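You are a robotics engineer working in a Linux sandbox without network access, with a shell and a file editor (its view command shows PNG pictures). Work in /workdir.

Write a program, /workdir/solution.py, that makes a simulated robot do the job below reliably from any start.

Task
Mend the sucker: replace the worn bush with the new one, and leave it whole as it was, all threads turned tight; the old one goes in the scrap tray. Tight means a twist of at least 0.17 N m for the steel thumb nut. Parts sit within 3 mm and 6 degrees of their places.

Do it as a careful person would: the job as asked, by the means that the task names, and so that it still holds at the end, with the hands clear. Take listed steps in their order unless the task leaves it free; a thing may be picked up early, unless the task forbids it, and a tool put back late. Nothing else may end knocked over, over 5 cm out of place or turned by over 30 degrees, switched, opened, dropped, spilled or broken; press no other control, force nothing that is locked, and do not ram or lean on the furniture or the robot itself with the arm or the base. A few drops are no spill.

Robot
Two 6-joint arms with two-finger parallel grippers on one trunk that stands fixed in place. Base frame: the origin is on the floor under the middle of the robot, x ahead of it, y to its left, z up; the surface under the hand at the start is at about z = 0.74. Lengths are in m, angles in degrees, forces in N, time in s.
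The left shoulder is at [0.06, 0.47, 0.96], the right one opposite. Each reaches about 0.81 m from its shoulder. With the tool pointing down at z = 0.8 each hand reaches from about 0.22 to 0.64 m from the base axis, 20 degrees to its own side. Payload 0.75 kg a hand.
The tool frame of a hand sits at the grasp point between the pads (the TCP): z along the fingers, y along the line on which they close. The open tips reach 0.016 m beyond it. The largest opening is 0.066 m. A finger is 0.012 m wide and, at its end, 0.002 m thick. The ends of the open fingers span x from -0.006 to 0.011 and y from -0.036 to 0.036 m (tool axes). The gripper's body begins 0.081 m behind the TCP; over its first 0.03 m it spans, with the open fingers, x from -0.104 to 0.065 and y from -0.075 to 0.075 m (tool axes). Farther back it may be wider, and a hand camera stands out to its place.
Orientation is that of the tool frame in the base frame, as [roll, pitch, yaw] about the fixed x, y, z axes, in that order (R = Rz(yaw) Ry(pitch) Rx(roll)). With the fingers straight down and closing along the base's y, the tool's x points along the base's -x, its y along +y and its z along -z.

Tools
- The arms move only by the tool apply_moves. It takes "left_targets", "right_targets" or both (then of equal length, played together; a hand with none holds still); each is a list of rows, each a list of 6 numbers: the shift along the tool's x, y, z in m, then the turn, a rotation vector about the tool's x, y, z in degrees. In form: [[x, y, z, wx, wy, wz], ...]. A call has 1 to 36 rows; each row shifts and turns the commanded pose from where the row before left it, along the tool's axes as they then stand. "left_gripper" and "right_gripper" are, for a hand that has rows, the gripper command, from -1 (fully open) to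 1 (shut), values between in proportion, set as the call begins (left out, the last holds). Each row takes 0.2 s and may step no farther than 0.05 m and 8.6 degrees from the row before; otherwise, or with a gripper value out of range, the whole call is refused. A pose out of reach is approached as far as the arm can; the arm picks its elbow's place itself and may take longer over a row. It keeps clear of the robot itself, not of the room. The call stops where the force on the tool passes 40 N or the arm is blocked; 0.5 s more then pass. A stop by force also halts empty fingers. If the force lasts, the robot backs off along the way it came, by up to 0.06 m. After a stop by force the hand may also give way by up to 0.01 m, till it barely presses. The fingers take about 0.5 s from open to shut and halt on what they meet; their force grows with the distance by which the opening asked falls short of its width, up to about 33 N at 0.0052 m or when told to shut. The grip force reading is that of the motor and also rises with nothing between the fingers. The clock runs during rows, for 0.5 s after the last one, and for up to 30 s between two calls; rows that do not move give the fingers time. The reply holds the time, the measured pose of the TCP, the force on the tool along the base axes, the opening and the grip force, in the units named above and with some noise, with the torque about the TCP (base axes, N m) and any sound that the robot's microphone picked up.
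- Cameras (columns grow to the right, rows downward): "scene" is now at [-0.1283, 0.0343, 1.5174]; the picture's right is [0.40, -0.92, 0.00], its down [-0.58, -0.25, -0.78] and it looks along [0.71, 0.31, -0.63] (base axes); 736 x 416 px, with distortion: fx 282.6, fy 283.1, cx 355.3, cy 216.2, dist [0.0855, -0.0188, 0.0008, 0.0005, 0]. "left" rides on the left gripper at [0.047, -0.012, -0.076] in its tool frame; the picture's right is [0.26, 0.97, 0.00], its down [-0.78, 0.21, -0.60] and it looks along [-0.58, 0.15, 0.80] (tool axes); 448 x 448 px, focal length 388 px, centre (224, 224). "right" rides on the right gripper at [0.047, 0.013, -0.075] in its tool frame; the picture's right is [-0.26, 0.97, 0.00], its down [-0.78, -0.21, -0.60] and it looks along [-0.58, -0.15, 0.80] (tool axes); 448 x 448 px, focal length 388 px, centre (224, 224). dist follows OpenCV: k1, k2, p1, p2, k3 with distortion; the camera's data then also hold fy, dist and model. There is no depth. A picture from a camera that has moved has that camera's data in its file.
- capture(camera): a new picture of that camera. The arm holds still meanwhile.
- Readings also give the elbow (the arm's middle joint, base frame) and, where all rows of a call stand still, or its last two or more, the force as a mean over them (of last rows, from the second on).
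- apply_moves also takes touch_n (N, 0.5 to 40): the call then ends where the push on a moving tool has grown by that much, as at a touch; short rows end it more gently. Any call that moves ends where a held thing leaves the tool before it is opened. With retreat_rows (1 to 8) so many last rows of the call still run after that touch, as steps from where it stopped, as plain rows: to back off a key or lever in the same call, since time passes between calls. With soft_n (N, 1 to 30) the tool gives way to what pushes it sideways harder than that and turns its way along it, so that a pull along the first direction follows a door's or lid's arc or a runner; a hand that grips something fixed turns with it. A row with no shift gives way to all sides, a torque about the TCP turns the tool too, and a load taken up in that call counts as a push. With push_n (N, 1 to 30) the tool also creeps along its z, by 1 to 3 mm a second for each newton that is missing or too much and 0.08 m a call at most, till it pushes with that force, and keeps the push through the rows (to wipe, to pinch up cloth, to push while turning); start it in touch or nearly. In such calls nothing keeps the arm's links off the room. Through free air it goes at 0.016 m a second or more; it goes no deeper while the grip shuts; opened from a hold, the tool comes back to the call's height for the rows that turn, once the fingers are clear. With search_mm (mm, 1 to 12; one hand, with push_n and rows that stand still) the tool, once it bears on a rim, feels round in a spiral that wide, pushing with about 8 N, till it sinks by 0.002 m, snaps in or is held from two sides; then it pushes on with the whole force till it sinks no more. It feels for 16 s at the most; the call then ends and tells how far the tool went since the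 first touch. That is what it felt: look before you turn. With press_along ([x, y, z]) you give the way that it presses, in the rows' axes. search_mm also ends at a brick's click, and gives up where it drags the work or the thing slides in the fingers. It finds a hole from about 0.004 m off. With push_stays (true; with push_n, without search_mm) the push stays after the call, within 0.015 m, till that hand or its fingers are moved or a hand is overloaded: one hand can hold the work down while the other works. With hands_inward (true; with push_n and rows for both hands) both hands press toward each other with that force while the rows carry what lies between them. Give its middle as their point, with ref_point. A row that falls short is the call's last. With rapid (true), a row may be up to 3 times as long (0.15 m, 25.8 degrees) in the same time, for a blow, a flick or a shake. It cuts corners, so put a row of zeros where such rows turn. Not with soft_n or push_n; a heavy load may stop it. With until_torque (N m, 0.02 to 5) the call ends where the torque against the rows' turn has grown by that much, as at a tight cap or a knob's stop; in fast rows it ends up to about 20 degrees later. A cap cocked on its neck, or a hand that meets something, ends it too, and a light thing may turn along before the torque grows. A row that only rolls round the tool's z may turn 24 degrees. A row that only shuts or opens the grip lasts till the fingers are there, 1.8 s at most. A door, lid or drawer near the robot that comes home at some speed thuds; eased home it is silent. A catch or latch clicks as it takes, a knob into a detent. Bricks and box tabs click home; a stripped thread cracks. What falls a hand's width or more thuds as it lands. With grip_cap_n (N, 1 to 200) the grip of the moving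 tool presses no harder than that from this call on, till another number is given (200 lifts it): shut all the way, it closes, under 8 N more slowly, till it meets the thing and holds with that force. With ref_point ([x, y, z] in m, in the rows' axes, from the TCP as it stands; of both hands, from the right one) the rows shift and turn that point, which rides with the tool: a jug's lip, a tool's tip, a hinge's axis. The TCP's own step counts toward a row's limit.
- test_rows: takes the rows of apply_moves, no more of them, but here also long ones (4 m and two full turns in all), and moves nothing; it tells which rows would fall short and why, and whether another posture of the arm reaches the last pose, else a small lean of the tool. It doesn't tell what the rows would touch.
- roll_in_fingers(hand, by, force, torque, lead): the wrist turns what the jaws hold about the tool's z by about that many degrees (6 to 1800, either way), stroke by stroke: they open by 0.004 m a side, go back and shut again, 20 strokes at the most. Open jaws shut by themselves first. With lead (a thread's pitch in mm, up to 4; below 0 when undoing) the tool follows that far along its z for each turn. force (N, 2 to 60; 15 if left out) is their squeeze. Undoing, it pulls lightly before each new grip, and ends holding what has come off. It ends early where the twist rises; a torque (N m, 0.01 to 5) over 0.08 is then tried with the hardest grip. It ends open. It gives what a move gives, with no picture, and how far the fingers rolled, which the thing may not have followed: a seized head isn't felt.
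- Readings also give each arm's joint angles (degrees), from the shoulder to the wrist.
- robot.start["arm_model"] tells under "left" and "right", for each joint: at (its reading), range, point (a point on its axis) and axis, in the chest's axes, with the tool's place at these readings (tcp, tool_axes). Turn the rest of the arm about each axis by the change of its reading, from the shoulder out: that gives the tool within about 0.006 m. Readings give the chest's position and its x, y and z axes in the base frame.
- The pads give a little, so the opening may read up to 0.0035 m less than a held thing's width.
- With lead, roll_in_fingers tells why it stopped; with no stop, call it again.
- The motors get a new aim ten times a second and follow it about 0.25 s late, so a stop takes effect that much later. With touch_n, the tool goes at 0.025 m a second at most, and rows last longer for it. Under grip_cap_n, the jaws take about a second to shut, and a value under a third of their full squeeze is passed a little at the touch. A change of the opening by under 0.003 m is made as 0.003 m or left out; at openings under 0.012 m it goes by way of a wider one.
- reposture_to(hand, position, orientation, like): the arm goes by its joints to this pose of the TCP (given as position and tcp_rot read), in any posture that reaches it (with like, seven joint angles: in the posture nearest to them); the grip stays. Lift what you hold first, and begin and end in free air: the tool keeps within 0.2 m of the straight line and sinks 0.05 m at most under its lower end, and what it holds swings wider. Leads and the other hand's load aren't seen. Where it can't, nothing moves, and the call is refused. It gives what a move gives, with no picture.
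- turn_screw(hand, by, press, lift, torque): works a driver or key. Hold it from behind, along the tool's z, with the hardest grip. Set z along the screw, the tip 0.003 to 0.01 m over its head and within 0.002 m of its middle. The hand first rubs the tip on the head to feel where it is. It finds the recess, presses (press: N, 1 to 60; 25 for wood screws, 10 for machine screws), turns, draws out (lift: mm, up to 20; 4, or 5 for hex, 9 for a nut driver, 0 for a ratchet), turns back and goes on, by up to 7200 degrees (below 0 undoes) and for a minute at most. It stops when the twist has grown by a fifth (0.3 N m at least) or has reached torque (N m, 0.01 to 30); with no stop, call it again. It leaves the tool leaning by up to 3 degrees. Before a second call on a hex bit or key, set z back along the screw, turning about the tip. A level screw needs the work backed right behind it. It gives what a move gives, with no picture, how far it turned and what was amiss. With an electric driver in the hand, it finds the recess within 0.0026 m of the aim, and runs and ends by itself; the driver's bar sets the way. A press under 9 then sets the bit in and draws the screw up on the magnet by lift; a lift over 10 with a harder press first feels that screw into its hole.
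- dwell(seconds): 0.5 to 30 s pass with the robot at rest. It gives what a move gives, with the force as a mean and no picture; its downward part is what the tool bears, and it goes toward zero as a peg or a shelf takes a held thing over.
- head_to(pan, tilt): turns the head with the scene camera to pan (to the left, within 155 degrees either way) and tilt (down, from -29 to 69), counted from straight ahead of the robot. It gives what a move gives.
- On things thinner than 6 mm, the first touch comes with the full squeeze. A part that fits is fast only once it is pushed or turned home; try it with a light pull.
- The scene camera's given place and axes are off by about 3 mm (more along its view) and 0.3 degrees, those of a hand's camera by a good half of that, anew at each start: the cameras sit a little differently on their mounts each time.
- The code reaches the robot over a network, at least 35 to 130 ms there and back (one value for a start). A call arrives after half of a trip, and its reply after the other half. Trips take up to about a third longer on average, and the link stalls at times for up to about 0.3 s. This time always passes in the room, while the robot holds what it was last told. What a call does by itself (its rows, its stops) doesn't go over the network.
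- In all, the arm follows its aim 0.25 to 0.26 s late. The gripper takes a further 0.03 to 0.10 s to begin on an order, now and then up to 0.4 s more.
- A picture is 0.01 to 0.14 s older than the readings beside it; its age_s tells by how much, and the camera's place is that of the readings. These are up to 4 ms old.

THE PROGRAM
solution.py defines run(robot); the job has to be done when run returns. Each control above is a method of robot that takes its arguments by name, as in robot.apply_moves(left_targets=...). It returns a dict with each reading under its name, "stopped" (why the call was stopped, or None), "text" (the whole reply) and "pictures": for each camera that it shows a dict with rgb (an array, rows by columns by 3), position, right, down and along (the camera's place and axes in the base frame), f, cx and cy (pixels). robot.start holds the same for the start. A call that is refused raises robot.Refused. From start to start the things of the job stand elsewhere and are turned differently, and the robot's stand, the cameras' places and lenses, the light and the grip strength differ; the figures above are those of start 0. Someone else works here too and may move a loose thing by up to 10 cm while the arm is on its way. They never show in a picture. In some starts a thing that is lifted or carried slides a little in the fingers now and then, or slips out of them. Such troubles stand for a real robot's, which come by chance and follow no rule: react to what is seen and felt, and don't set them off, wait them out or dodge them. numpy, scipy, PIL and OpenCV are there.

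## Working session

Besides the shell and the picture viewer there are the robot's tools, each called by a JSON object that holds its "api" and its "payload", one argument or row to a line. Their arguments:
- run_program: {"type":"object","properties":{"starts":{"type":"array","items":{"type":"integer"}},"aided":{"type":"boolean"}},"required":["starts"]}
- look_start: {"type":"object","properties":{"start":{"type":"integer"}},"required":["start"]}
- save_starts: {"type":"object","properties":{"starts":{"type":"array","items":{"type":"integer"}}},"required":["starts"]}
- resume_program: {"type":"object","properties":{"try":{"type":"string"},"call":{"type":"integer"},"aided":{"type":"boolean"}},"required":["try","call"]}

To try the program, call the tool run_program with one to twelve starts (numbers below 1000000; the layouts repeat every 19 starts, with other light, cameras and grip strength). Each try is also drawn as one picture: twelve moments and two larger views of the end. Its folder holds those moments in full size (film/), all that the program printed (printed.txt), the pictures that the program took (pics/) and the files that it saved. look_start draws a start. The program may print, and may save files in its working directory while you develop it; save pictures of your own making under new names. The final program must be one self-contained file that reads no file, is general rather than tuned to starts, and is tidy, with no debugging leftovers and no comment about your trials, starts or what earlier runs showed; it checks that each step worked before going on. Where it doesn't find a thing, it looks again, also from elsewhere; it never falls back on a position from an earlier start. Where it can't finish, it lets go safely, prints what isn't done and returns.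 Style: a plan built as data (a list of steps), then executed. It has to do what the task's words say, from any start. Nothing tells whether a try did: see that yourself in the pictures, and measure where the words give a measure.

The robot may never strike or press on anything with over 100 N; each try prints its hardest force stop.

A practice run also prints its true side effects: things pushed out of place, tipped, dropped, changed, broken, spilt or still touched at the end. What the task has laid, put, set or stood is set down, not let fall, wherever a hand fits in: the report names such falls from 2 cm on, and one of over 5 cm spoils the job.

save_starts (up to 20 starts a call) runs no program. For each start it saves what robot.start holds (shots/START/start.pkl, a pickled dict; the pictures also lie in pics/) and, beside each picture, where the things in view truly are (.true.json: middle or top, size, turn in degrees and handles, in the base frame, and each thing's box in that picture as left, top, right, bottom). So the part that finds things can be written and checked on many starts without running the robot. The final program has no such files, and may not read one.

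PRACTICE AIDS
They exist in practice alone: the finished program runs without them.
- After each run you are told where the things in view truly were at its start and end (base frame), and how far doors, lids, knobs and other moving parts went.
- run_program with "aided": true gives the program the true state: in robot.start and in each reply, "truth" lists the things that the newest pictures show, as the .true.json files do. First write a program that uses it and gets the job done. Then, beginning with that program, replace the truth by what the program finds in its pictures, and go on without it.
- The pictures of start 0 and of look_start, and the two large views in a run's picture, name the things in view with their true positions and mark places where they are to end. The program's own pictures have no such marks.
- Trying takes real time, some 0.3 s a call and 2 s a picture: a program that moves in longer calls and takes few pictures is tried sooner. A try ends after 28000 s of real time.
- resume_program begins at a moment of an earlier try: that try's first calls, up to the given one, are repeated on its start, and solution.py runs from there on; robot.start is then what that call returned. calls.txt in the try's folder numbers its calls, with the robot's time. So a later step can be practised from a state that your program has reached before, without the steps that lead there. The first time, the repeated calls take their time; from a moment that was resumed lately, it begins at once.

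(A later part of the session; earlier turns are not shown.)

{"api": "run_program", "payload": {
  "starts": [223,224,225,226,227,228,229,230,231,232,233,234]
}}

```text
start 223: the program ran to its end; ended at 1322 s after 1056 calls; force stops 0; side effects: none; picture: runs/062_start223/film.png
truly, at the start (base frame, m): new bush middle [0.331, 0.201, 0.755], turned -157.0 degrees; blue cover plate middle [0.509, 0.255, 0.804], turned -45.0 degrees; steel thumb nut middle [0.477, 0.286, 0.814], turned -45.0 degrees; steel thumb nut middle [0.541, 0.223, 0.814], turned -45.0 degrees; red sucker cup middle [0.509, 0.255, 0.847], turned -45.0 degrees; scrap tray top [0.516, -0.134, 0.744], turned -56.0 degrees; scrap tray middle [0.516, -0.134, 0.752], turned -56.0 degrees
truly, at the end (base frame, m): sucker piston middle [0.51, 0.255, 0.802], turned -37.0 degrees; new bush middle [0.51, 0.255, 0.793], turned -132.0 degrees; blue cover plate middle [0.509, 0.255, 0.804], turned -45.0 degrees; white spacer ring middle [0.51, 0.255, 0.832], turned -44.0 degrees; steel thumb nut middle [0.477, 0.286, 0.814], turned -38.0 degrees; steel thumb nut middle [0.541, 0.223, 0.814], turned -79.0 degrees; red sucker cup middle [0.51, 0.255, 0.847], turned -43.0 degrees; worn bush middle [0.519, -0.143, 0.759], turned -100.0 degrees; scrap tray top [0.516, -0.134, 0.744], turned -56.0 degrees; scrap tray middle [0.516, -0.134, 0.752], turned -56.0 degrees; leaflet middle [0.726, 0.406, 0.873], turned -46.0 degrees
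The sucker is mended, and the worn bush is in the scrap tray.

start 224: the program ran to its end; ended at 1379 s after 1029 calls; force stops 0; side effects: none; picture: runs/062_start224/film.png
truly, at the start (base frame, m): new bush middle [0.605, 0.106, 0.755], turned -56.0 degrees; blue cover plate middle [0.54, 0.17, 0.804], turned -90.0 degrees; steel thumb nut middle [0.54, 0.215, 0.814], turned -90.0 degrees; steel thumb nut middle [0.54, 0.125, 0.814], turned -90.0 degrees; red sucker cup middle [0.54, 0.17, 0.847], turned -90.0 degrees; worn bush middle [0.54, 0.17, 0.793], turned -90.0 degrees; scrap tray top [0.27, -0.11, 0.744], turned -101.0 degrees; scrap tray middle [0.27, -0.11, 0.752], turned -101.0 degrees
truly, at the end (base frame, m): sucker piston middle [0.54, 0.17, 0.802], turned -91.0 degrees; new bush middle [0.54, 0.17, 0.793], turned -107.0 degrees; blue cover plate middle [0.54, 0.17, 0.804], turned -91.0 degrees; white spacer ring middle [0.54, 0.17, 0.832], turned -93.0 degrees; steel thumb nut middle [0.54, 0.215, 0.814], turned -128.0 degrees; steel thumb nut middle [0.54, 0.125, 0.814], turned -101.0 degrees; red sucker cup middle [0.54, 0.17, 0.847], turned -88.0 degrees; worn bush middle [0.273, -0.116, 0.759], turned -117.0 degrees; scrap tray top [0.27, -0.11, 0.744], turned -101.0 degrees; scrap tray middle [0.27, -0.11, 0.752], turned -101.0 degrees
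put on new bush: the part has left the fingers
put on plate: the part has left the fingers
The sucker is mended, and the worn bush is in the scrap tray.

start 225: the program ran to its end; ended at 1754 s after 1243 calls; force stops 0; side effects: none; picture: runs/062_start225/film.png
truly, at the start (base frame, m): new bush middle [0.457, 0.131, 0.755], turned 26.0 degrees; blue cover plate middle [0.54, 0.12, 0.804], turned -90.0 degrees; white spacer ring middle [0.54, 0.12, 0.832], turned -90.0 degrees; steel thumb nut middle [0.54, 0.165, 0.814], turned -90.0 degrees; steel thumb nut middle [0.54, 0.075, 0.814], turned -90.0 degrees; red sucker cup middle [0.54, 0.12, 0.847], turned -90.0 degrees; worn bush middle [0.54, 0.12, 0.793], turned -90.0 degrees; scrap tray top [0.27, -0.16, 0.744], turned -101.0 degrees; scrap tray middle [0.27, -0.16, 0.752], turned -101.0 degrees
truly, at the end (base frame, m): sucker piston middle [0.54, 0.12, 0.802], turned -92.0 degrees; new bush middle [0.54, 0.12, 0.793], turned 36.0 degrees; blue cover plate middle [0.54, 0.121, 0.804], turned -90.0 degrees; white spacer ring middle [0.54, 0.119, 0.832], turned -117.0 degrees; steel thumb nut middle [0.54, 0.165, 0.814], turned -81.0 degrees; steel thumb nut middle [0.54, 0.075, 0.814], turned -76.0 degrees; red sucker cup middle [0.54, 0.12, 0.847], turned -92.0 degrees; worn bush middle [0.267, -0.158, 0.759], turned -94.0 degrees; scrap tray top [0.27, -0.16, 0.744], turned -101.0 degrees; scrap tray middle [0.27, -0.16, 0.752], turned -101.0 degrees
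scrap worn bush: the part has left the fingers
The sucker is mended, and the worn bush is in the scrap tray.

start 226: the program ran to its end; ended at 1750 s after 1325 calls; force stops 1, the hardest at 40 N; side effects: none; picture: runs/062_start226/film.png
truly, at the start (base frame, m): new bush middle [0.621, 0.075, 0.755], turned 72.0 degrees; blue cover plate middle [0.54, 0.17, 0.804], turned -90.0 degrees; steel thumb nut middle [0.54, 0.215, 0.814], turned -90.0 degrees; steel thumb nut middle [0.54, 0.125, 0.814], turned -90.0 degrees; red sucker cup middle [0.54, 0.17, 0.847], turned -90.0 degrees; scrap tray top [0.487, 0.043, 0.744], turned -56.0 degrees; scrap tray middle [0.487, 0.043, 0.752], turned -56.0 degrees
truly, at the end (base frame, m): sucker piston middle [0.54, 0.17, 0.802], turned -89.0 degrees; new bush middle [0.54, 0.17, 0.793], turned -1.0 degrees; blue cover plate middle [0.54, 0.171, 0.804], turned -91.0 degrees; white spacer ring middle [0.54, 0.17, 0.832], turned -91.0 degrees; steel thumb nut middle [0.54, 0.215, 0.814], turned -139.0 degrees; steel thumb nut middle [0.54, 0.125, 0.814], turned -78.0 degrees; red sucker cup middle [0.54, 0.17, 0.847], turned -87.0 degrees; worn bush middle [0.488, 0.046, 0.759], turned -94.0 degrees; scrap tray top [0.487, 0.043, 0.744], turned -56.0 degrees; scrap tray middle [0.487, 0.043, 0.752], turned -56.0 degrees
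screw on second nut: the second nut does not go onto its pin
screw on second nut: the second nut does not go onto its pin
The sucker is mended, and the worn bush is in the scrap tray.

start 227: the program ran to its end; ended at 1224 s after 955 calls; force stops 0; side effects: none; picture: runs/062_start227/film.png
truly, at the start (base frame, m): sucker piston middle [0.54, 0.17, 0.802], turned -90.0 degrees; new bush middle [0.609, 0.305, 0.755], turned 20.0 degrees; blue cover plate middle [0.54, 0.17, 0.804], turned -90.0 degrees; white spacer ring middle [0.54, 0.17, 0.832], turned -90.0 degrees; steel thumb nut middle [0.54, 0.215, 0.814], turned -90.0 degrees; steel thumb nut middle [0.54, 0.125, 0.814], turned -90.0 degrees; red sucker cup middle [0.54, 0.17, 0.847], turned -90.0 degrees; worn bush middle [0.54, 0.17, 0.793], turned -90.0 degrees; scrap tray top [0.27, -0.11, 0.744], turned -101.0 degrees; scrap tray middle [0.27, -0.11, 0.752], turned -101.0 degrees
truly, at the end (base frame, m): sucker piston middle [0.54, 0.169, 0.802], turned -95.0 degrees; new bush middle [0.54, 0.17, 0.793], turned -2.0 degrees; blue cover plate middle [0.54, 0.169, 0.804], turned -89.0 degrees; white spacer ring middle [0.541, 0.169, 0.832], turned -91.0 degrees; steel thumb nut middle [0.54, 0.215, 0.814], turned -128.0 degrees; steel thumb nut middle [0.54, 0.125, 0.814], turned -88.0 degrees; red sucker cup middle [0.54, 0.169, 0.847], turned -89.0 degrees; worn bush middle [0.266, -0.107, 0.759], turned -119.0 degrees; scrap tray top [0.27, -0.11, 0.744], turned -101.0 degrees; scrap tray middle [0.27, -0.11, 0.752], turned -101.0 degrees
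The sucker is mended, and the worn bush is in the scrap tray.

start 228: the program ran to its end; ended at 1209 s after 964 calls; force stops 0; side effects: none; picture: runs/062_start228/film.png
truly, at the start (base frame, m): sucker piston middle [0.509, 0.255, 0.802], turned -45.0 degrees; new bush middle [0.333, 0.271, 0.755], turned 20.0 degrees; blue cover plate middle [0.509, 0.255, 0.804], turned -45.0 degrees; white spacer ring middle [0.509, 0.255, 0.832], turned -45.0 degrees; steel thumb nut middle [0.477, 0.286, 0.814], turned -45.0 degrees; steel thumb nut middle [0.541, 0.223, 0.814], turned -45.0 degrees; red sucker cup middle [0.509, 0.255, 0.847], turned -45.0 degrees; worn bush middle [0.509, 0.255, 0.793], turned -45.0 degrees; scrap tray top [0.516, -0.134, 0.744], turned -56.0 degrees; scrap tray middle [0.516, -0.134, 0.752], turned -56.0 degrees
truly, at the end (base frame, m): sucker piston middle [0.509, 0.255, 0.802], turned -43.0 degrees; new bush middle [0.509, 0.255, 0.793], turned 49.0 degrees; blue cover plate middle [0.509, 0.254, 0.804], turned -45.0 degrees; white spacer ring middle [0.509, 0.254, 0.832], turned -45.0 degrees; steel thumb nut middle [0.477, 0.286, 0.814], turned -89.0 degrees; steel thumb nut middle [0.541, 0.223, 0.814], turned -82.0 degrees; red sucker cup middle [0.509, 0.255, 0.847], turned -43.0 degrees; worn bush middle [0.52, -0.133, 0.759], turned -104.0 degrees; scrap tray top [0.516, -0.134, 0.744], turned -56.0 degrees; scrap tray middle [0.516, -0.134, 0.752], turned -56.0 degrees
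The sucker is mended, and the worn bush is in the scrap tray.

start 229: the program ran to its end; ended at 1321 s after 1010 calls; force stops 0; side effects: none; picture: runs/062_start229/film.png
truly, at the start (base frame, m): new bush middle [0.515, 0.053, 0.755], turned 96.0 degrees; blue cover plate middle [0.54, 0.17, 0.804], turned -90.0 degrees; white spacer ring middle [0.54, 0.17, 0.832], turned -90.0 degrees; steel thumb nut middle [0.54, 0.215, 0.814], turned -90.0 degrees; steel thumb nut middle [0.54, 0.125, 0.814], turned -90.0 degrees; red sucker cup middle [0.54, 0.17, 0.847], turned -90.0 degrees; worn bush middle [0.54, 0.17, 0.793], turned -90.0 degrees; scrap tray top [0.27, -0.11, 0.744], turned -101.0 degrees; scrap tray middle [0.27, -0.11, 0.752], turned -101.0 degrees
truly, at the end (base frame, m): sucker piston middle [0.54, 0.17, 0.802], turned -93.0 degrees; new bush middle [0.54, 0.17, 0.793], turned 126.0 degrees; blue cover plate middle [0.539, 0.17, 0.804], turned -90.0 degrees; white spacer ring middle [0.54, 0.17, 0.832], turned -91.0 degrees; steel thumb nut middle [0.54, 0.215, 0.814], turned -129.0 degrees; steel thumb nut middle [0.54, 0.125, 0.814], turned -107.0 degrees; red sucker cup middle [0.54, 0.17, 0.847], turned -90.0 degrees; worn bush middle [0.273, -0.105, 0.759], turned -119.0 degrees; scrap tray top [0.27, -0.11, 0.744], turned -101.0 degrees; scrap tray middle [0.27, -0.11, 0.752], turned -101.0 degrees
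The sucker is mended, and the worn bush is in the scrap tray.

start 230: the program ran to its end; ended at 1195 s after 946 calls; force stops 0; side effects: none; picture: runs/062_start230/film.png
truly, at the start (base frame, m): sucker piston middle [0.509, 0.255, 0.802], turned -45.0 degrees; new bush middle [0.337, 0.218, 0.755], turned -172.0 degrees; blue cover plate middle [0.509, 0.255, 0.804], turned -45.0 degrees; white spacer ring middle [0.509, 0.255, 0.832], turned -45.0 degrees; steel thumb nut middle [0.477, 0.286, 0.814], turned -45.0 degrees; steel thumb nut middle [0.541, 0.223, 0.814], turned -45.0 degrees; red sucker cup middle [0.509, 0.255, 0.847], turned -45.0 degrees; worn bush middle [0.509, 0.255, 0.793], turned -45.0 degrees; scrap tray top [0.516, -0.134, 0.744], turned -56.0 degrees; scrap tray middle [0.516, -0.134, 0.752], turned -56.0 degrees
truly, at the end (base frame, m): sucker piston middle [0.51, 0.254, 0.803], turned -42.0 degrees; new bush middle [0.51, 0.255, 0.793], turned -160.0 degrees; blue cover plate middle [0.51, 0.254, 0.804], turned -45.0 degrees; white spacer ring middle [0.511, 0.254, 0.832], turned -45.0 degrees; steel thumb nut middle [0.477, 0.286, 0.814], turned -81.0 degrees; steel thumb nut middle [0.541, 0.223, 0.814], turned -77.0 degrees; red sucker cup middle [0.511, 0.254, 0.848], turned -45.0 degrees; worn bush middle [0.52, -0.134, 0.759], turned -97.0 degrees; scrap tray top [0.516, -0.134, 0.744], turned -56.0 degrees; scrap tray middle [0.516, -0.134, 0.752], turned -56.0 degrees; leaflet middle [0.746, 0.384, 0.873], turned -57.0 degrees
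The sucker is mended, and the worn bush is in the scrap tray.

start 231: the program ran to its end; ended at 1132 s after 728 calls; force stops 3, the hardest at 40 N; side effects: none; picture: runs/062_start231/film.png
truly, at the start (base frame, m): sucker piston middle [0.54, 0.12, 0.802], turned -90.0 degrees; new bush middle [0.574, 0.238, 0.755], turned -24.0 degrees; blue cover plate middle [0.54, 0.12, 0.804], turned -90.0 degrees; white spacer ring middle [0.54, 0.12, 0.832], turned -90.0 degrees; steel thumb nut middle [0.54, 0.165, 0.814], turned -90.0 degrees; steel thumb nut middle [0.54, 0.075, 0.814], turned -90.0 degrees; red sucker cup middle [0.54, 0.12, 0.847], turned -90.0 degrees; worn bush middle [0.54, 0.12, 0.793], turned -90.0 degrees; scrap tray top [0.27, -0.16, 0.744], turned -101.0 degrees; scrap tray middle [0.27, -0.16, 0.752], turned -101.0 degrees
truly, at the end (base frame, m): sucker piston middle [0.54, 0.12, 0.803], turned -95.0 degrees; new bush middle [0.574, 0.238, 0.755], turned -24.0 degrees; blue cover plate middle [0.54, 0.12, 0.804], turned -54.0 degrees; white spacer ring middle [0.407, 0.137, 0.746], turned -101.0 degrees; steel thumb nut middle [0.479, 0.253, 0.746], turned -61.0 degrees; steel thumb nut middle [0.363, 0.191, 0.746], turned -59.0 degrees; red sucker cup middle [0.432, 0.201, 0.748], turned -90.0 degrees; worn bush middle [0.541, 0.12, 0.793], turned -90.0 degrees; scrap tray top [0.27, -0.16, 0.744], turned -101.0 degrees; scrap tray middle [0.27, -0.16, 0.752], turned -101.0 degrees
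unscrew second nut: the part has left the fingers
take off plate: the part has left the fingers
scrap worn bush: the fingers could not be put round the worn bush
scrap worn bush: the fingers could not be put round the worn bush
scrap worn bush: the fingers could not be put round the worn bush
scrap worn bush: the fingers could not be put round the worn bush
scrap worn bush: the fingers could not be put round the worn bush
Not done: scrap worn bush, press piston, put on new bush, put on plate, screw on second nut, screw on first nut, tighten second nut, tighten first nut, put on ring, snap on cup, stand clear

start 232: the program ran to its end; ended at 1428 s after 1016 calls; force stops 0; side effects: none; picture: runs/062_start232/film.png
truly, at the start (base frame, m): new bush middle [0.662, 0.236, 0.755], turned -79.0 degrees; blue cover plate middle [0.54, 0.17, 0.804], turned -90.0 degrees; white spacer ring middle [0.54, 0.17, 0.832], turned -90.0 degrees; steel thumb nut middle [0.54, 0.215, 0.814], turned -90.0 degrees; steel thumb nut middle [0.54, 0.125, 0.814], turned -90.0 degrees; red sucker cup middle [0.54, 0.17, 0.847], turned -90.0 degrees; worn bush middle [0.54, 0.17, 0.793], turned -90.0 degrees; scrap tray top [0.27, -0.11, 0.744], turned -101.0 degrees; scrap tray middle [0.27, -0.11, 0.752], turned -101.0 degrees
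truly, at the end (base frame, m): sucker piston middle [0.54, 0.17, 0.802], turned -87.0 degrees; new bush middle [0.54, 0.17, 0.793], turned -99.0 degrees; blue cover plate middle [0.54, 0.17, 0.804], turned -90.0 degrees; white spacer ring middle [0.54, 0.17, 0.832], turned -90.0 degrees; steel thumb nut middle [0.54, 0.215, 0.814], turned -127.0 degrees; steel thumb nut middle [0.54, 0.125, 0.814], turned -106.0 degrees; red sucker cup middle [0.54, 0.17, 0.847], turned -90.0 degrees; worn bush middle [0.275, -0.109, 0.759], turned -119.0 degrees; scrap tray top [0.27, -0.11, 0.744], turned -101.0 degrees; scrap tray middle [0.27, -0.11, 0.752], turned -101.0 degrees
The sucker is mended, and the worn bush is in the scrap tray.

start 233: the program ran to its end; ended at 1333 s after 966 calls; force stops 0; side effects: none; picture: runs/062_start233/film.png
truly, at the start (base frame, m): new bush middle [0.608, 0.408, 0.755], turned 48.0 degrees; blue cover plate middle [0.54, 0.17, 0.804], turned -90.0 degrees; steel thumb nut middle [0.54, 0.215, 0.814], turned -90.0 degrees; steel thumb nut middle [0.54, 0.125, 0.814], turned -90.0 degrees; red sucker cup middle [0.54, 0.17, 0.847], turned -90.0 degrees; worn bush middle [0.54, 0.17, 0.793], turned -90.0 degrees; scrap tray top [0.27, -0.11, 0.744], turned -101.0 degrees; scrap tray middle [0.27, -0.11, 0.752], turned -101.0 degrees
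truly, at the end (base frame, m): sucker piston middle [0.54, 0.17, 0.802], turned -88.0 degrees; new bush middle [0.54, 0.17, 0.793], turned 15.0 degrees; blue cover plate middle [0.539, 0.17, 0.804], turned -90.0 degrees; white spacer ring middle [0.54, 0.17, 0.832], turned -90.0 degrees; steel thumb nut middle [0.54, 0.215, 0.814], turned -127.0 degrees; steel thumb nut middle [0.54, 0.125, 0.814], turned -109.0 degrees; red sucker cup middle [0.54, 0.17, 0.847], turned -90.0 degrees; worn bush middle [0.266, -0.103, 0.759], turned -118.0 degrees; scrap tray top [0.27, -0.11, 0.744], turned -101.0 degrees; scrap tray middle [0.27, -0.11, 0.752], turned -101.0 degrees
The sucker is mended, and the worn bush is in the scrap tray.

start 234: the program ran to its end; ended at 1400 s after 1052 calls; force stops 2, the hardest at 40 N; side effects: none; picture: runs/062_start234/film.png
truly, at the start (base frame, m): sucker piston middle [0.54, 0.17, 0.802], turned -90.0 degrees; new bush middle [0.599, 0.261, 0.755], turned -88.0 degrees; blue cover plate middle [0.54, 0.17, 0.804], turned -90.0 degrees; white spacer ring middle [0.54, 0.17, 0.832], turned -90.0 degrees; steel thumb nut middle [0.54, 0.215, 0.814], turned -90.0 degrees; steel thumb nut middle [0.54, 0.125, 0.814], turned -90.0 degrees; red sucker cup middle [0.54, 0.17, 0.847], turned -90.0 degrees; worn bush middle [0.54, 0.17, 0.793], turned -90.0 degrees; scrap tray top [0.27, -0.11, 0.744], turned -101.0 degrees; scrap tray middle [0.27, -0.11, 0.752], turned -101.0 degrees
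truly, at the end (base frame, m): sucker piston middle [0.54, 0.17, 0.802], turned -87.0 degrees; new bush middle [0.54, 0.17, 0.793], turned -149.0 degrees; blue cover plate middle [0.541, 0.17, 0.804], turned -90.0 degrees; white spacer ring middle [0.54, 0.17, 0.832], turned -89.0 degrees; steel thumb nut middle [0.54, 0.215, 0.814], turned -134.0 degrees; steel thumb nut middle [0.54, 0.125, 0.814], turned -113.0 degrees; red sucker cup middle [0.54, 0.17, 0.847], turned -90.0 degrees; worn bush middle [0.271, -0.112, 0.759], turned -118.0 degrees; scrap tray top [0.27, -0.11, 0.744], turned -101.0 degrees; scrap tray middle [0.27, -0.11, 0.752], turned -101.0 degrees
put on new bush: the new bush does not go onto its pin
The sucker is mended, and the worn bush is in the scrap tray.
```

```bash
cd /workdir; ls; wc -l src/*; cat src/p6_job.py
```

```text
ba.py
ba2.py
build.sh
dl.py
e6.py
e7.py
ed.py
final_v1.py
mk.py
mont.py
nuts.py
pics
rf.py
runs
shots
solution.py
src
src_ctx10
src_ctx5
src_ctx6
src_ctx7
src_ctx8
src_ctx9
start0
steps.sh
t1.py
t10.py
t11.py
t12.py
t13.py
t14.py
t15.py
t16.py
t17.py
t18.py
t19.py
t2.py
t20.py
t21.py
t22.py
t23.py
t24.py
t25.py
t26.py
t27.py
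t28.py
t29.py
t3.py
t30.py
t31.py
t32.py
t33.py
t34.py
t35.py
t36.py
t37.py
t38.py
t39.py
t4.py
t40.py
t41.py
t42.py
t43.py
t5.py
t6.py
t7.py
t8.py
t9.py
tr.sh
v
wr.py
    60 src/base0.py
   186 src/dev.py
    22 src/e1.py
    29 src/e10.py
    20 src/e11.py
    43 src/e2.py
    44 src/e3.py
    12 src/e4.py
    15 src/e5.py
    14 src/e6.py
    14 src/e7.py
    18 src/e8.py
    20 src/e9.py
   251 src/p1_shapes.py
   137 src/p1b_parts.py
   247 src/p2_vision.py
    66 src/p2b_scene.py
   363 src/p3_arm.py
   251 src/p4_eyes.py
   412 src/p5_hands.py
   295 src/p6_job.py
    27 src/p7_run.py
   136 src/vis0.py
    27 src/x1.py
    84 src/x_job0.py
  2793 total


# ---------------------------------------------------------------- the steps of the job
# Each step goes on from whatever state it finds, so that it can be tried again.

class Job(Hands):

    def stow(self, arm):
        """Draw an arm back before its own shoulder."""
        tool = pose(leaning(0), [330, arm.chain.shoulder[1] * 0.77, TABLE + 260])
        arm.travel(tool)

    def scenes(self):
        """Pictures of the head's camera: as it is, with the arms drawn back, and turned to either side."""
        yield self.scene()
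        for arm in self.arms.values():
            self.stow(arm)
        yield self.scene()
        pan, tilt = self.robot.start["head pan, tilt"]
        for turn in (30, -30, 0):
            self.robot.head_to(pan=pan + turn, tilt=tilt)
            yield self.scene()

    def spot(self, finder, name):
        """The place of a large thing, from the first picture of the head's camera that shows it."""
        for scene in self.scenes():
            places = finder(scene)
            if places:
                return places[0]
        raise Trouble(f"the {name} is nowhere to be seen")

    def survey(self):
        """Find the sucker, the tray, the new bush and the bare parts of the bench."""
        for arm in self.arms.values():
            arm.relax()
        scenes = [Scene(self.robot.start["pictures"]["scene"])]
        self.sucker = self.spot(Scene.suckers, "sucker")
        self.arm, self.helper = sorted(self.arms.values(),
                                       key=lambda arm: level_distance(arm.chain.shoulder, self.sucker[:3, 3]))
        self.fitter = self.arm
        self.stow(self.helper)
        scenes.append(self.scene())
        self.mount_all()
        if not self.calibrate():
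            raise Trouble("the hand's camera does not show the sucker")
        self.sucker = self.arm.shed_world_error() @ self.sucker
        self.mount_all()
        self.room = np.max([scene.room() for scene in scenes + [self.scene()]], axis=0)
        spare = self.parts["new bush"]
        for scene in scenes:
            self.tray = next(iter(scene.trays()), self.tray)
            bushes = [place for place in scene.places(brass, 250, 2200)
                      if 40 < level_distance(place[:3, 3], self.sucker[:3, 3]) < 330]
            spare.place = next(iter(bushes), spare.place)
        if spare.place is None:
            spare.place = self.sucker
            self.search(spare)

    def mount_all(self):
        for part in self.parts.values():
            if part.name != "new bush":
                part.place, part.mounted, part.firm = self.seat_of(part), True, True

    def take_off(self, name):
        part = self.parts[name]
        if name == "cup":
            self.piston.firm = self.parts["ring"].firm = False
        if part.mounted and self.held is not part:
            self.pick_up(part)
        if self.held:
            self.park()

    def piston_home(self, view):
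        """Whether a picture shows the piston down and upright."""
        piston = self.piston
        if not self.locate(piston, view):
            return False
        tip = apply(inv(self.sucker) @ piston.place, UP * piston.height)
        return tip[2] < PISTON_TOP + 2 and np.hypot(*tip[:2]) < 4

    def press_piston(self):
        """Push the piston down into the body and set it upright."""
        arm, piston = self.arm, self.piston
        for _ in range(3):
            if self.piston_home(self.look_at(self.sucker[:3, 3] + UP * 80, 150)):
                return
            self.reach_for(piston)
            self.shut_on(piston)
            arm.creep(self.tool_for(self.seat_of(piston, -1), self.heading), force=piston.force, wiggle=piston.wiggle)
            self.let_go()
            piston.place = self.seat_of(piston)
            if self.piston_home(self.sight()):
                return
        raise Trouble("the piston does not go down")

    def loosen(self, name):
        """Break a nut loose and turn it clear of the plate."""
        nut = self.parts[name]
        self.reach_nut(nut)
        for number in range(10):
            twist = self.wrench(nut, -1)
            if twist < LOOSE:
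                for _ in range(4):
                    self.stroke(nut, self.sweep(nut), -self.sweep(nut), 0)
                return
            if number >= 2 or twist >= TIGHT:
                for _ in range(min(number, 3)):
                    self.ease(nut)
        raise Trouble(f"the {name} does not come loose")

    def unscrew(self, name):
        """Run a nut up its thread, lift it off and stand it on the bench."""
        nut = self.parts[name]
        if nut.mounted:
            self.reach_nut(nut)
            nut.firm, sweep = False, self.sweep(nut)
            for number in range(self.strokes_for(nut, THREAD_LENGTH + 3 - self.rise_of(nut))):
                near_top = self.rise_of(nut) > THREAD_LENGTH - 0.8
                self.stroke(nut, sweep, 0 if near_top and number % 3 == 0 else -sweep, 0)
                if near_top:
                    self.shut_on(nut)
                    if self.draw_off(nut, 1):
                        break
                    self.release()
                    nut.place = self.seat_of(nut, THREAD_LENGTH)
            else:
                raise Trouble(f"the {name} does not come off its thread")
        if self.held:
            self.park()

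    def find_tray(self):
        """Look where the tray is now; gives how far it has moved."""
        last, self.tray = self.tray, self.spot(Scene.trays, "scrap tray")
        return np.inf if last is None else np.linalg.norm(gap(self.tray, last)[:2])

    def change_hands(self):
        self.stow(self.arm)
        self.arm, self.helper = self.helper, self.arm

    def in_tray(self, part):
        return self.held is not part and level_distance(part.place[:3, 3], self.tray[:3, 3]) < 45

    def scrap(self, name):
        """Take a part off and stand it in the scrap tray, with the other hand if that lies too far.

        A part that has fallen into the tray is taken up once more and set down properly.
        """
        part = self.parts[name]
        if self.tray is None:
            self.find_tray()
        if not self.in_tray(part) or part.doubtful and not self.retaken:
            self.retaken = self.in_tray(part)
            if self.stance(part.standing(), self.tray)[1] > 15 and self.arm is self.fitter:
                self.hand_over(part)
            self.fetch(part, self.stance(part.standing(), self.tray)[1])
            for _ in range(3):
                heading, _ = self.stance(part, self.tray, [self.lean])
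                self.arm.travel(self.tool_for(shift(z=140) @ self.tray, heading))
                if self.find_tray() < 15:
                    break
            self.set_down(shift(z=TRAY_FLOOR - TABLE) @ self.tray, 10, red)
            if not self.locate(part, self.sight()):
                part.lost = True
                raise Trouble(f"the {name} is not to be seen in the tray")
        if self.arm is not self.fitter:
            self.change_hands()

    def hand_over(self, part):
        """Leave a part where the other hand reaches it, and go on with that hand."""
        if not self.in_tray(part):
            self.fetch(part, 0)
            between = (self.sucker[:3, 3] + self.tray[:3, 3]) / 2
            self.set_down(self.free_spot(part, between, self.arms.values()))
        self.change_hands()
        self.calibrate()

    def put_on(self, name):
        """Slide a part down its pin into its seat."""
        part = self.parts[name]
        self.start_on_pin(part, 6)
        self.push_home(part)
        self.let_go(PISTON_TOP + 10 - part.seat[2, 3])
        self.check_seat(part)

    def start_on_pin(self, part, depth):
        """Have a part in the fingers, and so far down its pin at least."""
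        if part.mounted and self.held is not part:
            self.reach_for(part)
            self.shut_on(part)
        if not part.mounted:
            self.carry_to_pin(part)
            self.thread_on(part, depth)

    def screw_on(self, name):
        """Start a nut on its stud, run it down and turn it tight."""
        nut, fresh = self.parts[name], not self.parts[name].mounted
        self.start_on_pin(nut, 4.6)
        self.release()
        nut.place = self.seat_of(nut, THREAD_LENGTH if fresh else np.clip(self.rise_of(nut), 0, THREAD_LENGTH))
        self.run_down(nut, self.strokes_for(nut, self.rise_of(nut) + 0.2))

    def tighten(self, name):
        """Take up a nut's slack, now that both bear on the plate, and prove that it is tight."""
        nut = self.parts[name]
        self.reach_nut(nut)
        self.wrench(nut, 1)
        self.run_down(nut, 0)

    def snap_on(self, name):
        """Set a part on the piston's stem, and press it down with the fingertips till it snaps."""
        arm, part = self.arm, self.parts[name]
        if not part.mounted:
            arm.sounds = ""
            self.start_on_pin(part, 4.6)
            self.let_go()
        for force in (18, 24, 30):
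            if "snap" not in arm.sounds:
                self.press_on(part, force)
        if "snap" not in arm.sounds:
            raise Trouble(f"the {name} does not snap on")
        self.check_seat(part)

    def stand_clear(self):
        """Look the sucker over from above, and draw the hand back."""
        view = self.look_at(self.sucker[:3, 3] + UP * 80, 170)
        for name in ("first nut", "second nut", "cup"):
            part = self.parts[name]
            if not self.locate(part, view) or abs(self.rise_of(part)) > 3:
                raise Trouble(f"the {name} is not in its seat")
        self.stow(self.arm)

    def raise_hand(self):
        """Get the hand up into free air, leaving on its pin what is on it."""
        arm, part = self.arm, self.held
        arm.relax()
        if part and not arm.holding:
            part.place, part.lost, self.held = arm.tool @ self.hold, True, None
        elif part and part.mounted:
            self.let_go(0)
        if not self.held and arm.opening < arm.width + 3:
            arm.grip(arm.width + GAPE)
        arm.move_by(z=max(0, TRAVEL_HEIGHT - arm.tool[2, 3]), stride=6)

    def recover(self):
        """After a trouble, raise the hand and find again what was lost."""
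        self.raise_hand()
        for part in self.parts.values():
            if part.lost:
                self.retrieve(part)

    def retrieve(self, part):
        """Find a part that was dropped, on its pin or elsewhere."""
        below, seat = shift(*part.place[:2, 3], TABLE) @ yawed(yaw_of(part.place)), self.seat_of(part)
        part.lay(0)
        part.mounted = np.hypot(*gap(below, seat)[:2]) < 60
        part.place = self.seat_of(part, np.clip(self.rise_of(part), 0, part.pin - part.seat[2, 3] - 3))
        if not (part.mounted and any(self.locate(part, self.look_at(seat[:3, 3], 150, turn)) for turn in (0, 40))):
            part.place, part.mounted = below, False
            self.search(part)
        part.lost = False

    def give_up(self):
        """Set down what is held and draw the hand back, as far as that can be done safely."""
        try:
            self.raise_hand()
            if self.held:
                self.park()
            self.stow(self.arm)
        except (Trouble, self.robot.Refused) as trouble:
            print(f"the hand is not clear: {trouble}")


TRIES = 5
PLAN = [
    (Job.survey,),
    (Job.take_off, "cup"),
    (Job.take_off, "ring"),
    (Job.press_piston,),
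    (Job.loosen, "second nut"),
    (Job.loosen, "first nut"),
    (Job.unscrew, "first nut"),
    (Job.unscrew, "second nut"),
    (Job.take_off, "plate"),
    (Job.scrap, "worn bush"),
    (Job.press_piston,),
    (Job.put_on, "new bush"),
    (Job.put_on, "plate"),
    (Job.screw_on, "second nut"),
    (Job.screw_on, "first nut"),
    (Job.tighten, "second nut"),
    (Job.tighten, "first nut"),
    (Job.put_on, "ring"),
    (Job.snap_on, "cup"),
    (Job.stand_clear,),
]
```

```bash
cd /workdir; cat src/p4_eyes.py
```

```text
# ---------------------------------------------------------------- what is where

ON_BENCH = spread_of([4, 4, 3], [1.2, 1.2, 6])
ON_PIN = spread_of([2, 2, 2], [2, 2, 1])
IN_FINGERS = spread_of([2, 1, 2], [3, 5, 2])
ARM_LENGTH = 700.0
PISTON_PLAY = spread_of([0.4, 0.4, 2], [2.5, 2.5, 1])


def upright(frame):
    return yawed(yaw_of(frame), frame[:3, 3])


def bearing_of(point, origin):
    return np.degrees(np.arctan2(point[1] - origin[1], point[0] - origin[0]))


def level_distance(points, origin):
    return np.linalg.norm(points[..., :2] - origin[:2], axis=-1)


def convincing(fit):
    return fit if fit and fit.score > 0.5 else None


class Bench:
    """The robot's knowledge of the bench, and the looking that keeps it true."""

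    def __init__(self, robot):
        self.robot = robot
        self.arms = {side: Arm(robot, side) for side in ("left", "right")}
        self.arm, self.helper = self.arms.values()
        self.fitter = self.arm
        self.parts = make_parts()
        self.piston = self.parts["piston"]
        self.sucker = self.tray = self.room = None
        self.retaken = False
        self.held, self.hold, self.heading, self.lean = None, None, 0.0, 0

    def seat_of(self, part, rise=0.0):
        return self.sucker @ shift(z=rise) @ part.seat

    def rise_of(self, part):
        return part.place[2, 3] - self.seat_of(part)[2, 3]

    def known_parts(self, but=None):
        if self.held:
            self.held.place = self.arm.tool @ self.hold
        return [part for part in self.parts.values() if part.place is not None and part is not but]

    def obstacles(self, but=None):
        things = [(BODY_BULK, self.sucker)] + [(part.bulk, part.place) for part in self.known_parts(but)]
        return things + ([] if self.tray is None else [(TRAY_BULK, self.tray)])

    def solids(self, view, but=None):
        """All that may hide a part, in the camera's frame."""
        things = [(BODY, self.sucker)] + [(part.shapes, part.place) for part in self.known_parts(but)]
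        return [(shapes, inv(view.camera) @ place) for shapes, place in things]

    def sight(self, rough=False):
        """Take a picture, and correct the arm's readings by the sucker if it shows."""
        arm = self.arm
        doubt = arm.doubt()
        view = arm.look()
        parts = self.known_parts()
        group = [(BODY, np.eye(4))] + [(p.shapes, inv(self.sucker) @ p.place) for p in parts if p.firm]
        loose = [(p.shapes, inv(view.camera) @ p.place) for p in parts if not p.firm]
        axes = np.kron(np.eye(2), self.sucker[:3, :3])
        found = view.fit(group, inv(view.camera) @ self.sucker, axes.T @ doubt @ axes,
                         apply(inv(self.sucker), arm.tool[:3, 3]), loose, 80 if rough else 10, rough)
        view.anchored = found.score > 0.3 and found.count > 100 or found.score > 0.6 and found.count > 40 and not rough
        if view.anchored:
            arm.learn(self.sucker @ inv(found.frame) @ inv(arm.mount), axes @ found.information @ axes.T)
            view.camera = arm.tool @ arm.mount
        if self.held:
            self.see_held(view)
        return view

    def best_fit(self, part, view, places, spread, about, reach=0, swing=False):
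        """The best fit of a part near any of the places, if it shows there."""
        solids = self.solids(view, part)
        fits = [view.fit([(part.shapes, np.eye(4))], inv(view.camera) @ place, spread, about, solids, reach, swing)
                for place in places]
        if part.colour is not plain and spread is ON_BENCH:
            patches = Patches(view, part.colour, solids)
            for found in fits:
                found.cover = patches.cover(part.shapes, found.frame)[0]
                found.merit *= found.cover ** 3
        for found in sorted(fits, key=lambda fit: -fit.merit):
            if found.score > (0.25 if found.cover > 0.8 else 0.35):
                if not view.lacks(apply(found.frame, part.face()), part.colour, solids):
                    return found
        return None

    def see_held(self, view):
        """Find how the held part sits in the fingers, if it shows there."""
        part = self.held
        found = self.best_fit(part, view, [self.arm.tool @ self.hold], IN_FINGERS, part.grip, 16)
        if not found and part.form is BUSH:
            swings = [twist(np.radians([0, 0, 0, 0, swing, 0]), PADS) for swing in (-50, -35, -20, 20, 35, 50)]
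            places = [self.arm.tool @ swing @ self.hold for swing in swings]
            found = convincing(self.best_fit(part, view, places, IN_FINGERS, part.grip, 24))
        if found:
            self.hold = self.arm.mount @ found.frame
            self.lean = np.degrees(np.arctan2(self.hold[2, 0], -self.hold[2, 2]))
        part.place = self.arm.tool @ self.hold
        return found is not None

    def locate(self, part, view):
        """Find a part on its pin or near its last known place on the bench."""
        if part is self.piston and self.held:
            places = [part.place, self.seat_of(part, self.rise_of(part))]
            found = self.best_fit(part, view, places, PISTON_PLAY, UP * 10)
        elif part is self.piston:
            places = [part.place] + [self.seat_of(part, rise) for rise in (0, 4, 8, 12)]
            found = self.best_fit(part, view, places, PISTON_PLAY, UP * 10)
            if not convincing(found):
                tilts = [yawed(way) @ pose(expm([0, 0.075, 0])) @ yawed(-way) for way in range(0, 360, 45)]
                places = [place @ tilt for place in places[1::2] for tilt in tilts]
                found = convincing(self.best_fit(part, view, places, PISTON_PLAY, UP * 10)) or found
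        elif part.mounted:
            places = [part.place] + [self.seat_of(part, rise) for rise in (0, 3, 6, 9)]
            found = self.best_fit(part, view, places, ON_PIN, part.middle)
            found = found or self.best_fit(part, view, places[1:], ON_PIN, part.middle, 16)
        else:
            found = self.best_fit(part, view, [upright(part.place)], ON_BENCH, part.middle, 24)
        if found:
            part.place = view.camera @ found.frame
        return found is not None

    def floor_at(self, point, but):
        """The height of what a part would lie on at a point: the sucker's plate, its body or the bench."""
        plate = self.parts["plate"]
        blocks = [(BODY[0], self.sucker)] + [(PLATE, plate.place)] * (plate is not but)
        return max([TABLE] + [place[2, 3] + block.high[2] for block, place in blocks
                              if (np.abs(apply(inv(place), point)) < block.high)[:2].all()])

    def may_lie_at(self, point):
        """Whether a point is in reach, and on the bare bench, at the sucker or in the tray."""
        near = [(self.sucker, 140)] + ([] if self.tray is None else [(self.tray, 75)])
        if level_distance(point, self.arm.chain.shoulder) > ARM_LENGTH:
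            return False
        return (any(level_distance(point, place[:3, 3]) < radius for place, radius in near)
                or self.room[::3, ::3][level_distance(Scene.GRID[::3, ::3], point) < 30].any())

    def vacant(self, part, place):
        """Whether no known thing is at a place, nor one that has been mistaken for the part."""
        taken = [thing for thing in self.obstacles(part) if thing[0] is not TRAY_BULK]
        taken += [(DECOY_BULK, decoy) for decoy in part.decoys]
        return (distance_to(apply(place, part.middle[None]), taken)[0] > 0
                and abs(self.floor_at(place[:3, 3], part) - place[2, 3]) < 10)

    def likely_places(self, part, view, radius):
        """The places on the bench or the sucker at which a part matches the picture best."""
        points = [point for point in view.ground_points(TABLE + part.height / 2, 48) if self.may_lie_at(point)]
        points += [apply(self.sucker, np.array([x, y, 0])) for x in (-40, 0, 40) for y in (-8, 8)]
        patches, found = Patches(view, part.colour, self.solids(view, part)), []
        for point in points:
            floor = self.floor_at(point, part)
            for turn in [0] if part.round else range(-90, 90, 12):
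                place = yawed(bearing_of(point, self.arm.chain.shoulder) + turn, [*point[:2], floor])
                frame = inv(view.camera) @ place
                pixel = view.project(apply(frame, part.middle))
                if level_distance(point, part.place[:3, 3]) > radius or not patches.near(pixel, 26):
                    break
                if part.colour is plain:
                    edges = view.edges([(part.shapes, np.eye(4))], frame)
                    merit, by = view.best_shift(edges[::1 + len(edges) // 150], frame, 26)
                else:
                    merit, by = patches.cover(part.shapes, frame, 26)
                place[:2, 3] = view.ground_at(pixel + by, floor + part.height / 2)[:2]
                found.append((merit, place))
        found.sort(key=lambda pair: -pair[0])
        places = (place for merit, place in found if merit > 0.5 and self.vacant(part, place))
        return list(itertools.islice(places, 8 if part.colour is plain else 4))

    def scan(self, part, view, radius=np.inf):
        """Search a picture for a part that stands or lies within a radius of its supposed place."""
        options, way = [], (part.tilt, part.crowded)
        for tilt in part.tilts:
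            part.lay(tilt)
            places = self.likely_places(part, view, radius)
            fits = [self.best_fit(part, view, places, ON_BENCH, part.middle),
                    self.best_fit(part, view, places[:2], ON_BENCH, part.middle, 12, True)]
            found = max(filter(None, fits), key=lambda fit: fit.merit, default=None)
            if found and found.count > 50 and self.vacant(part, view.camera @ found.frame):
                distinct = found.least > max(0.75 * found.score, 0.55 if part.form is RING else 0.38)
                if distinct if part.colour is plain else found.cover > 0.65:
                    merit = (found.score + found.least) * found.count ** 0.8 * (found.cover or 1) ** 3
                    options.append((merit, tilt, view.camera @ found.frame))
        if options:
            _, tilt, part.place = max(options, key=lambda option: option[0])
            way, part.mounted = way if tilt == way[0] else (tilt,), False
        part.lay(*way)
        return bool(options)

    def look_at(self, point, distance, turn=0, rough=False):
        """Look at a point from so far, turned by so much from the arm's own bearing."""
        arm = self.arm
        for lean in (0, 10, 20, 30):
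            tool = yawed(bearing_of(point, arm.chain.shoulder) + turn) @ pose(leaning(lean))
            tool[:3, 3] = point - apply(tool @ arm.mount, np.array([0, -0.15, 1]) * distance)
            tool[2, 3] = max(tool[2, 3], TRAVEL_HEIGHT)
            if arm.chain.spare(tool) > 0:
                break
        arm.travel(tool, **({} if self.held else {"opening": FULL_OPENING}))
        return self.sight(rough)

    def views_for(self, part):
        """Pictures of where a part was, of where the head sees its colour, and of the bench all round."""
        point = np.r_[part.last_known[:2, 3], TABLE]
        for turn in (0, 50):
            yield self.look_at(point, 260, turn)
        hints = [] if part.colour is plain else self.scene().places(part.colour, 200, 8 * part.radius ** 2)
        hints = [hint[:3, 3] for hint in hints if self.may_lie_at(hint[:3, 3]) and self.vacant(part, hint)]
        for hint in sorted(hints, key=lambda hint: level_distance(hint, point))[:3]:
            yield self.look_at(hint, 260)
        yield self.look_at(point, 260, -50)
        offsets = ((-130, 0), (90, 0), (0, 150), (0, -150), (-130, 150), (-130, -150), (-250, 60), (0, 280))
        for middle, turn in ((point, 0), (self.sucker[:3, 3], 70)):
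            for spot in middle + np.c_[offsets, np.zeros(len(offsets))]:
                if level_distance(spot, self.arm.chain.shoulder) > 250:
                    yield self.look_at(spot, 280, turn)

    def search(self, part, *views):
        """Look for a part all round where it was last known to be, in the given pictures first."""
        if part.doubtful and part.last_known is not None:
            part.decoys.append(part.place)
        else:
            part.last_known, part.decoys = part.place, []
        for view in itertools.chain(views, self.views_for(part)):
            if part.mounted and self.locate(part, view) or self.scan(part, view):
                part.lost, part.doubtful = False, not part.mounted
                return
        part.decoys = []
        raise Trouble(f"the {part.name} is nowhere to be seen")

    def scene(self):
        return Scene(self.robot.capture(camera="scene")["pictures"]["scene"])

    def calibrate(self):
        """Find the error of the working arm's readings by looking at the sucker from two sides."""
        arm = self.arm
        arm.anchor = self.sucker[:3, 3]
        target = arm.anchor + UP * 60
        seen = [self.look_at(target, 280, 0, rough=True).anchored]
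        arm.find_mount()
        seen += [self.look_at(target, 210, turn, rough=True).anchored for turn in (-40, 20)]
        return sum(seen) >= 2
```

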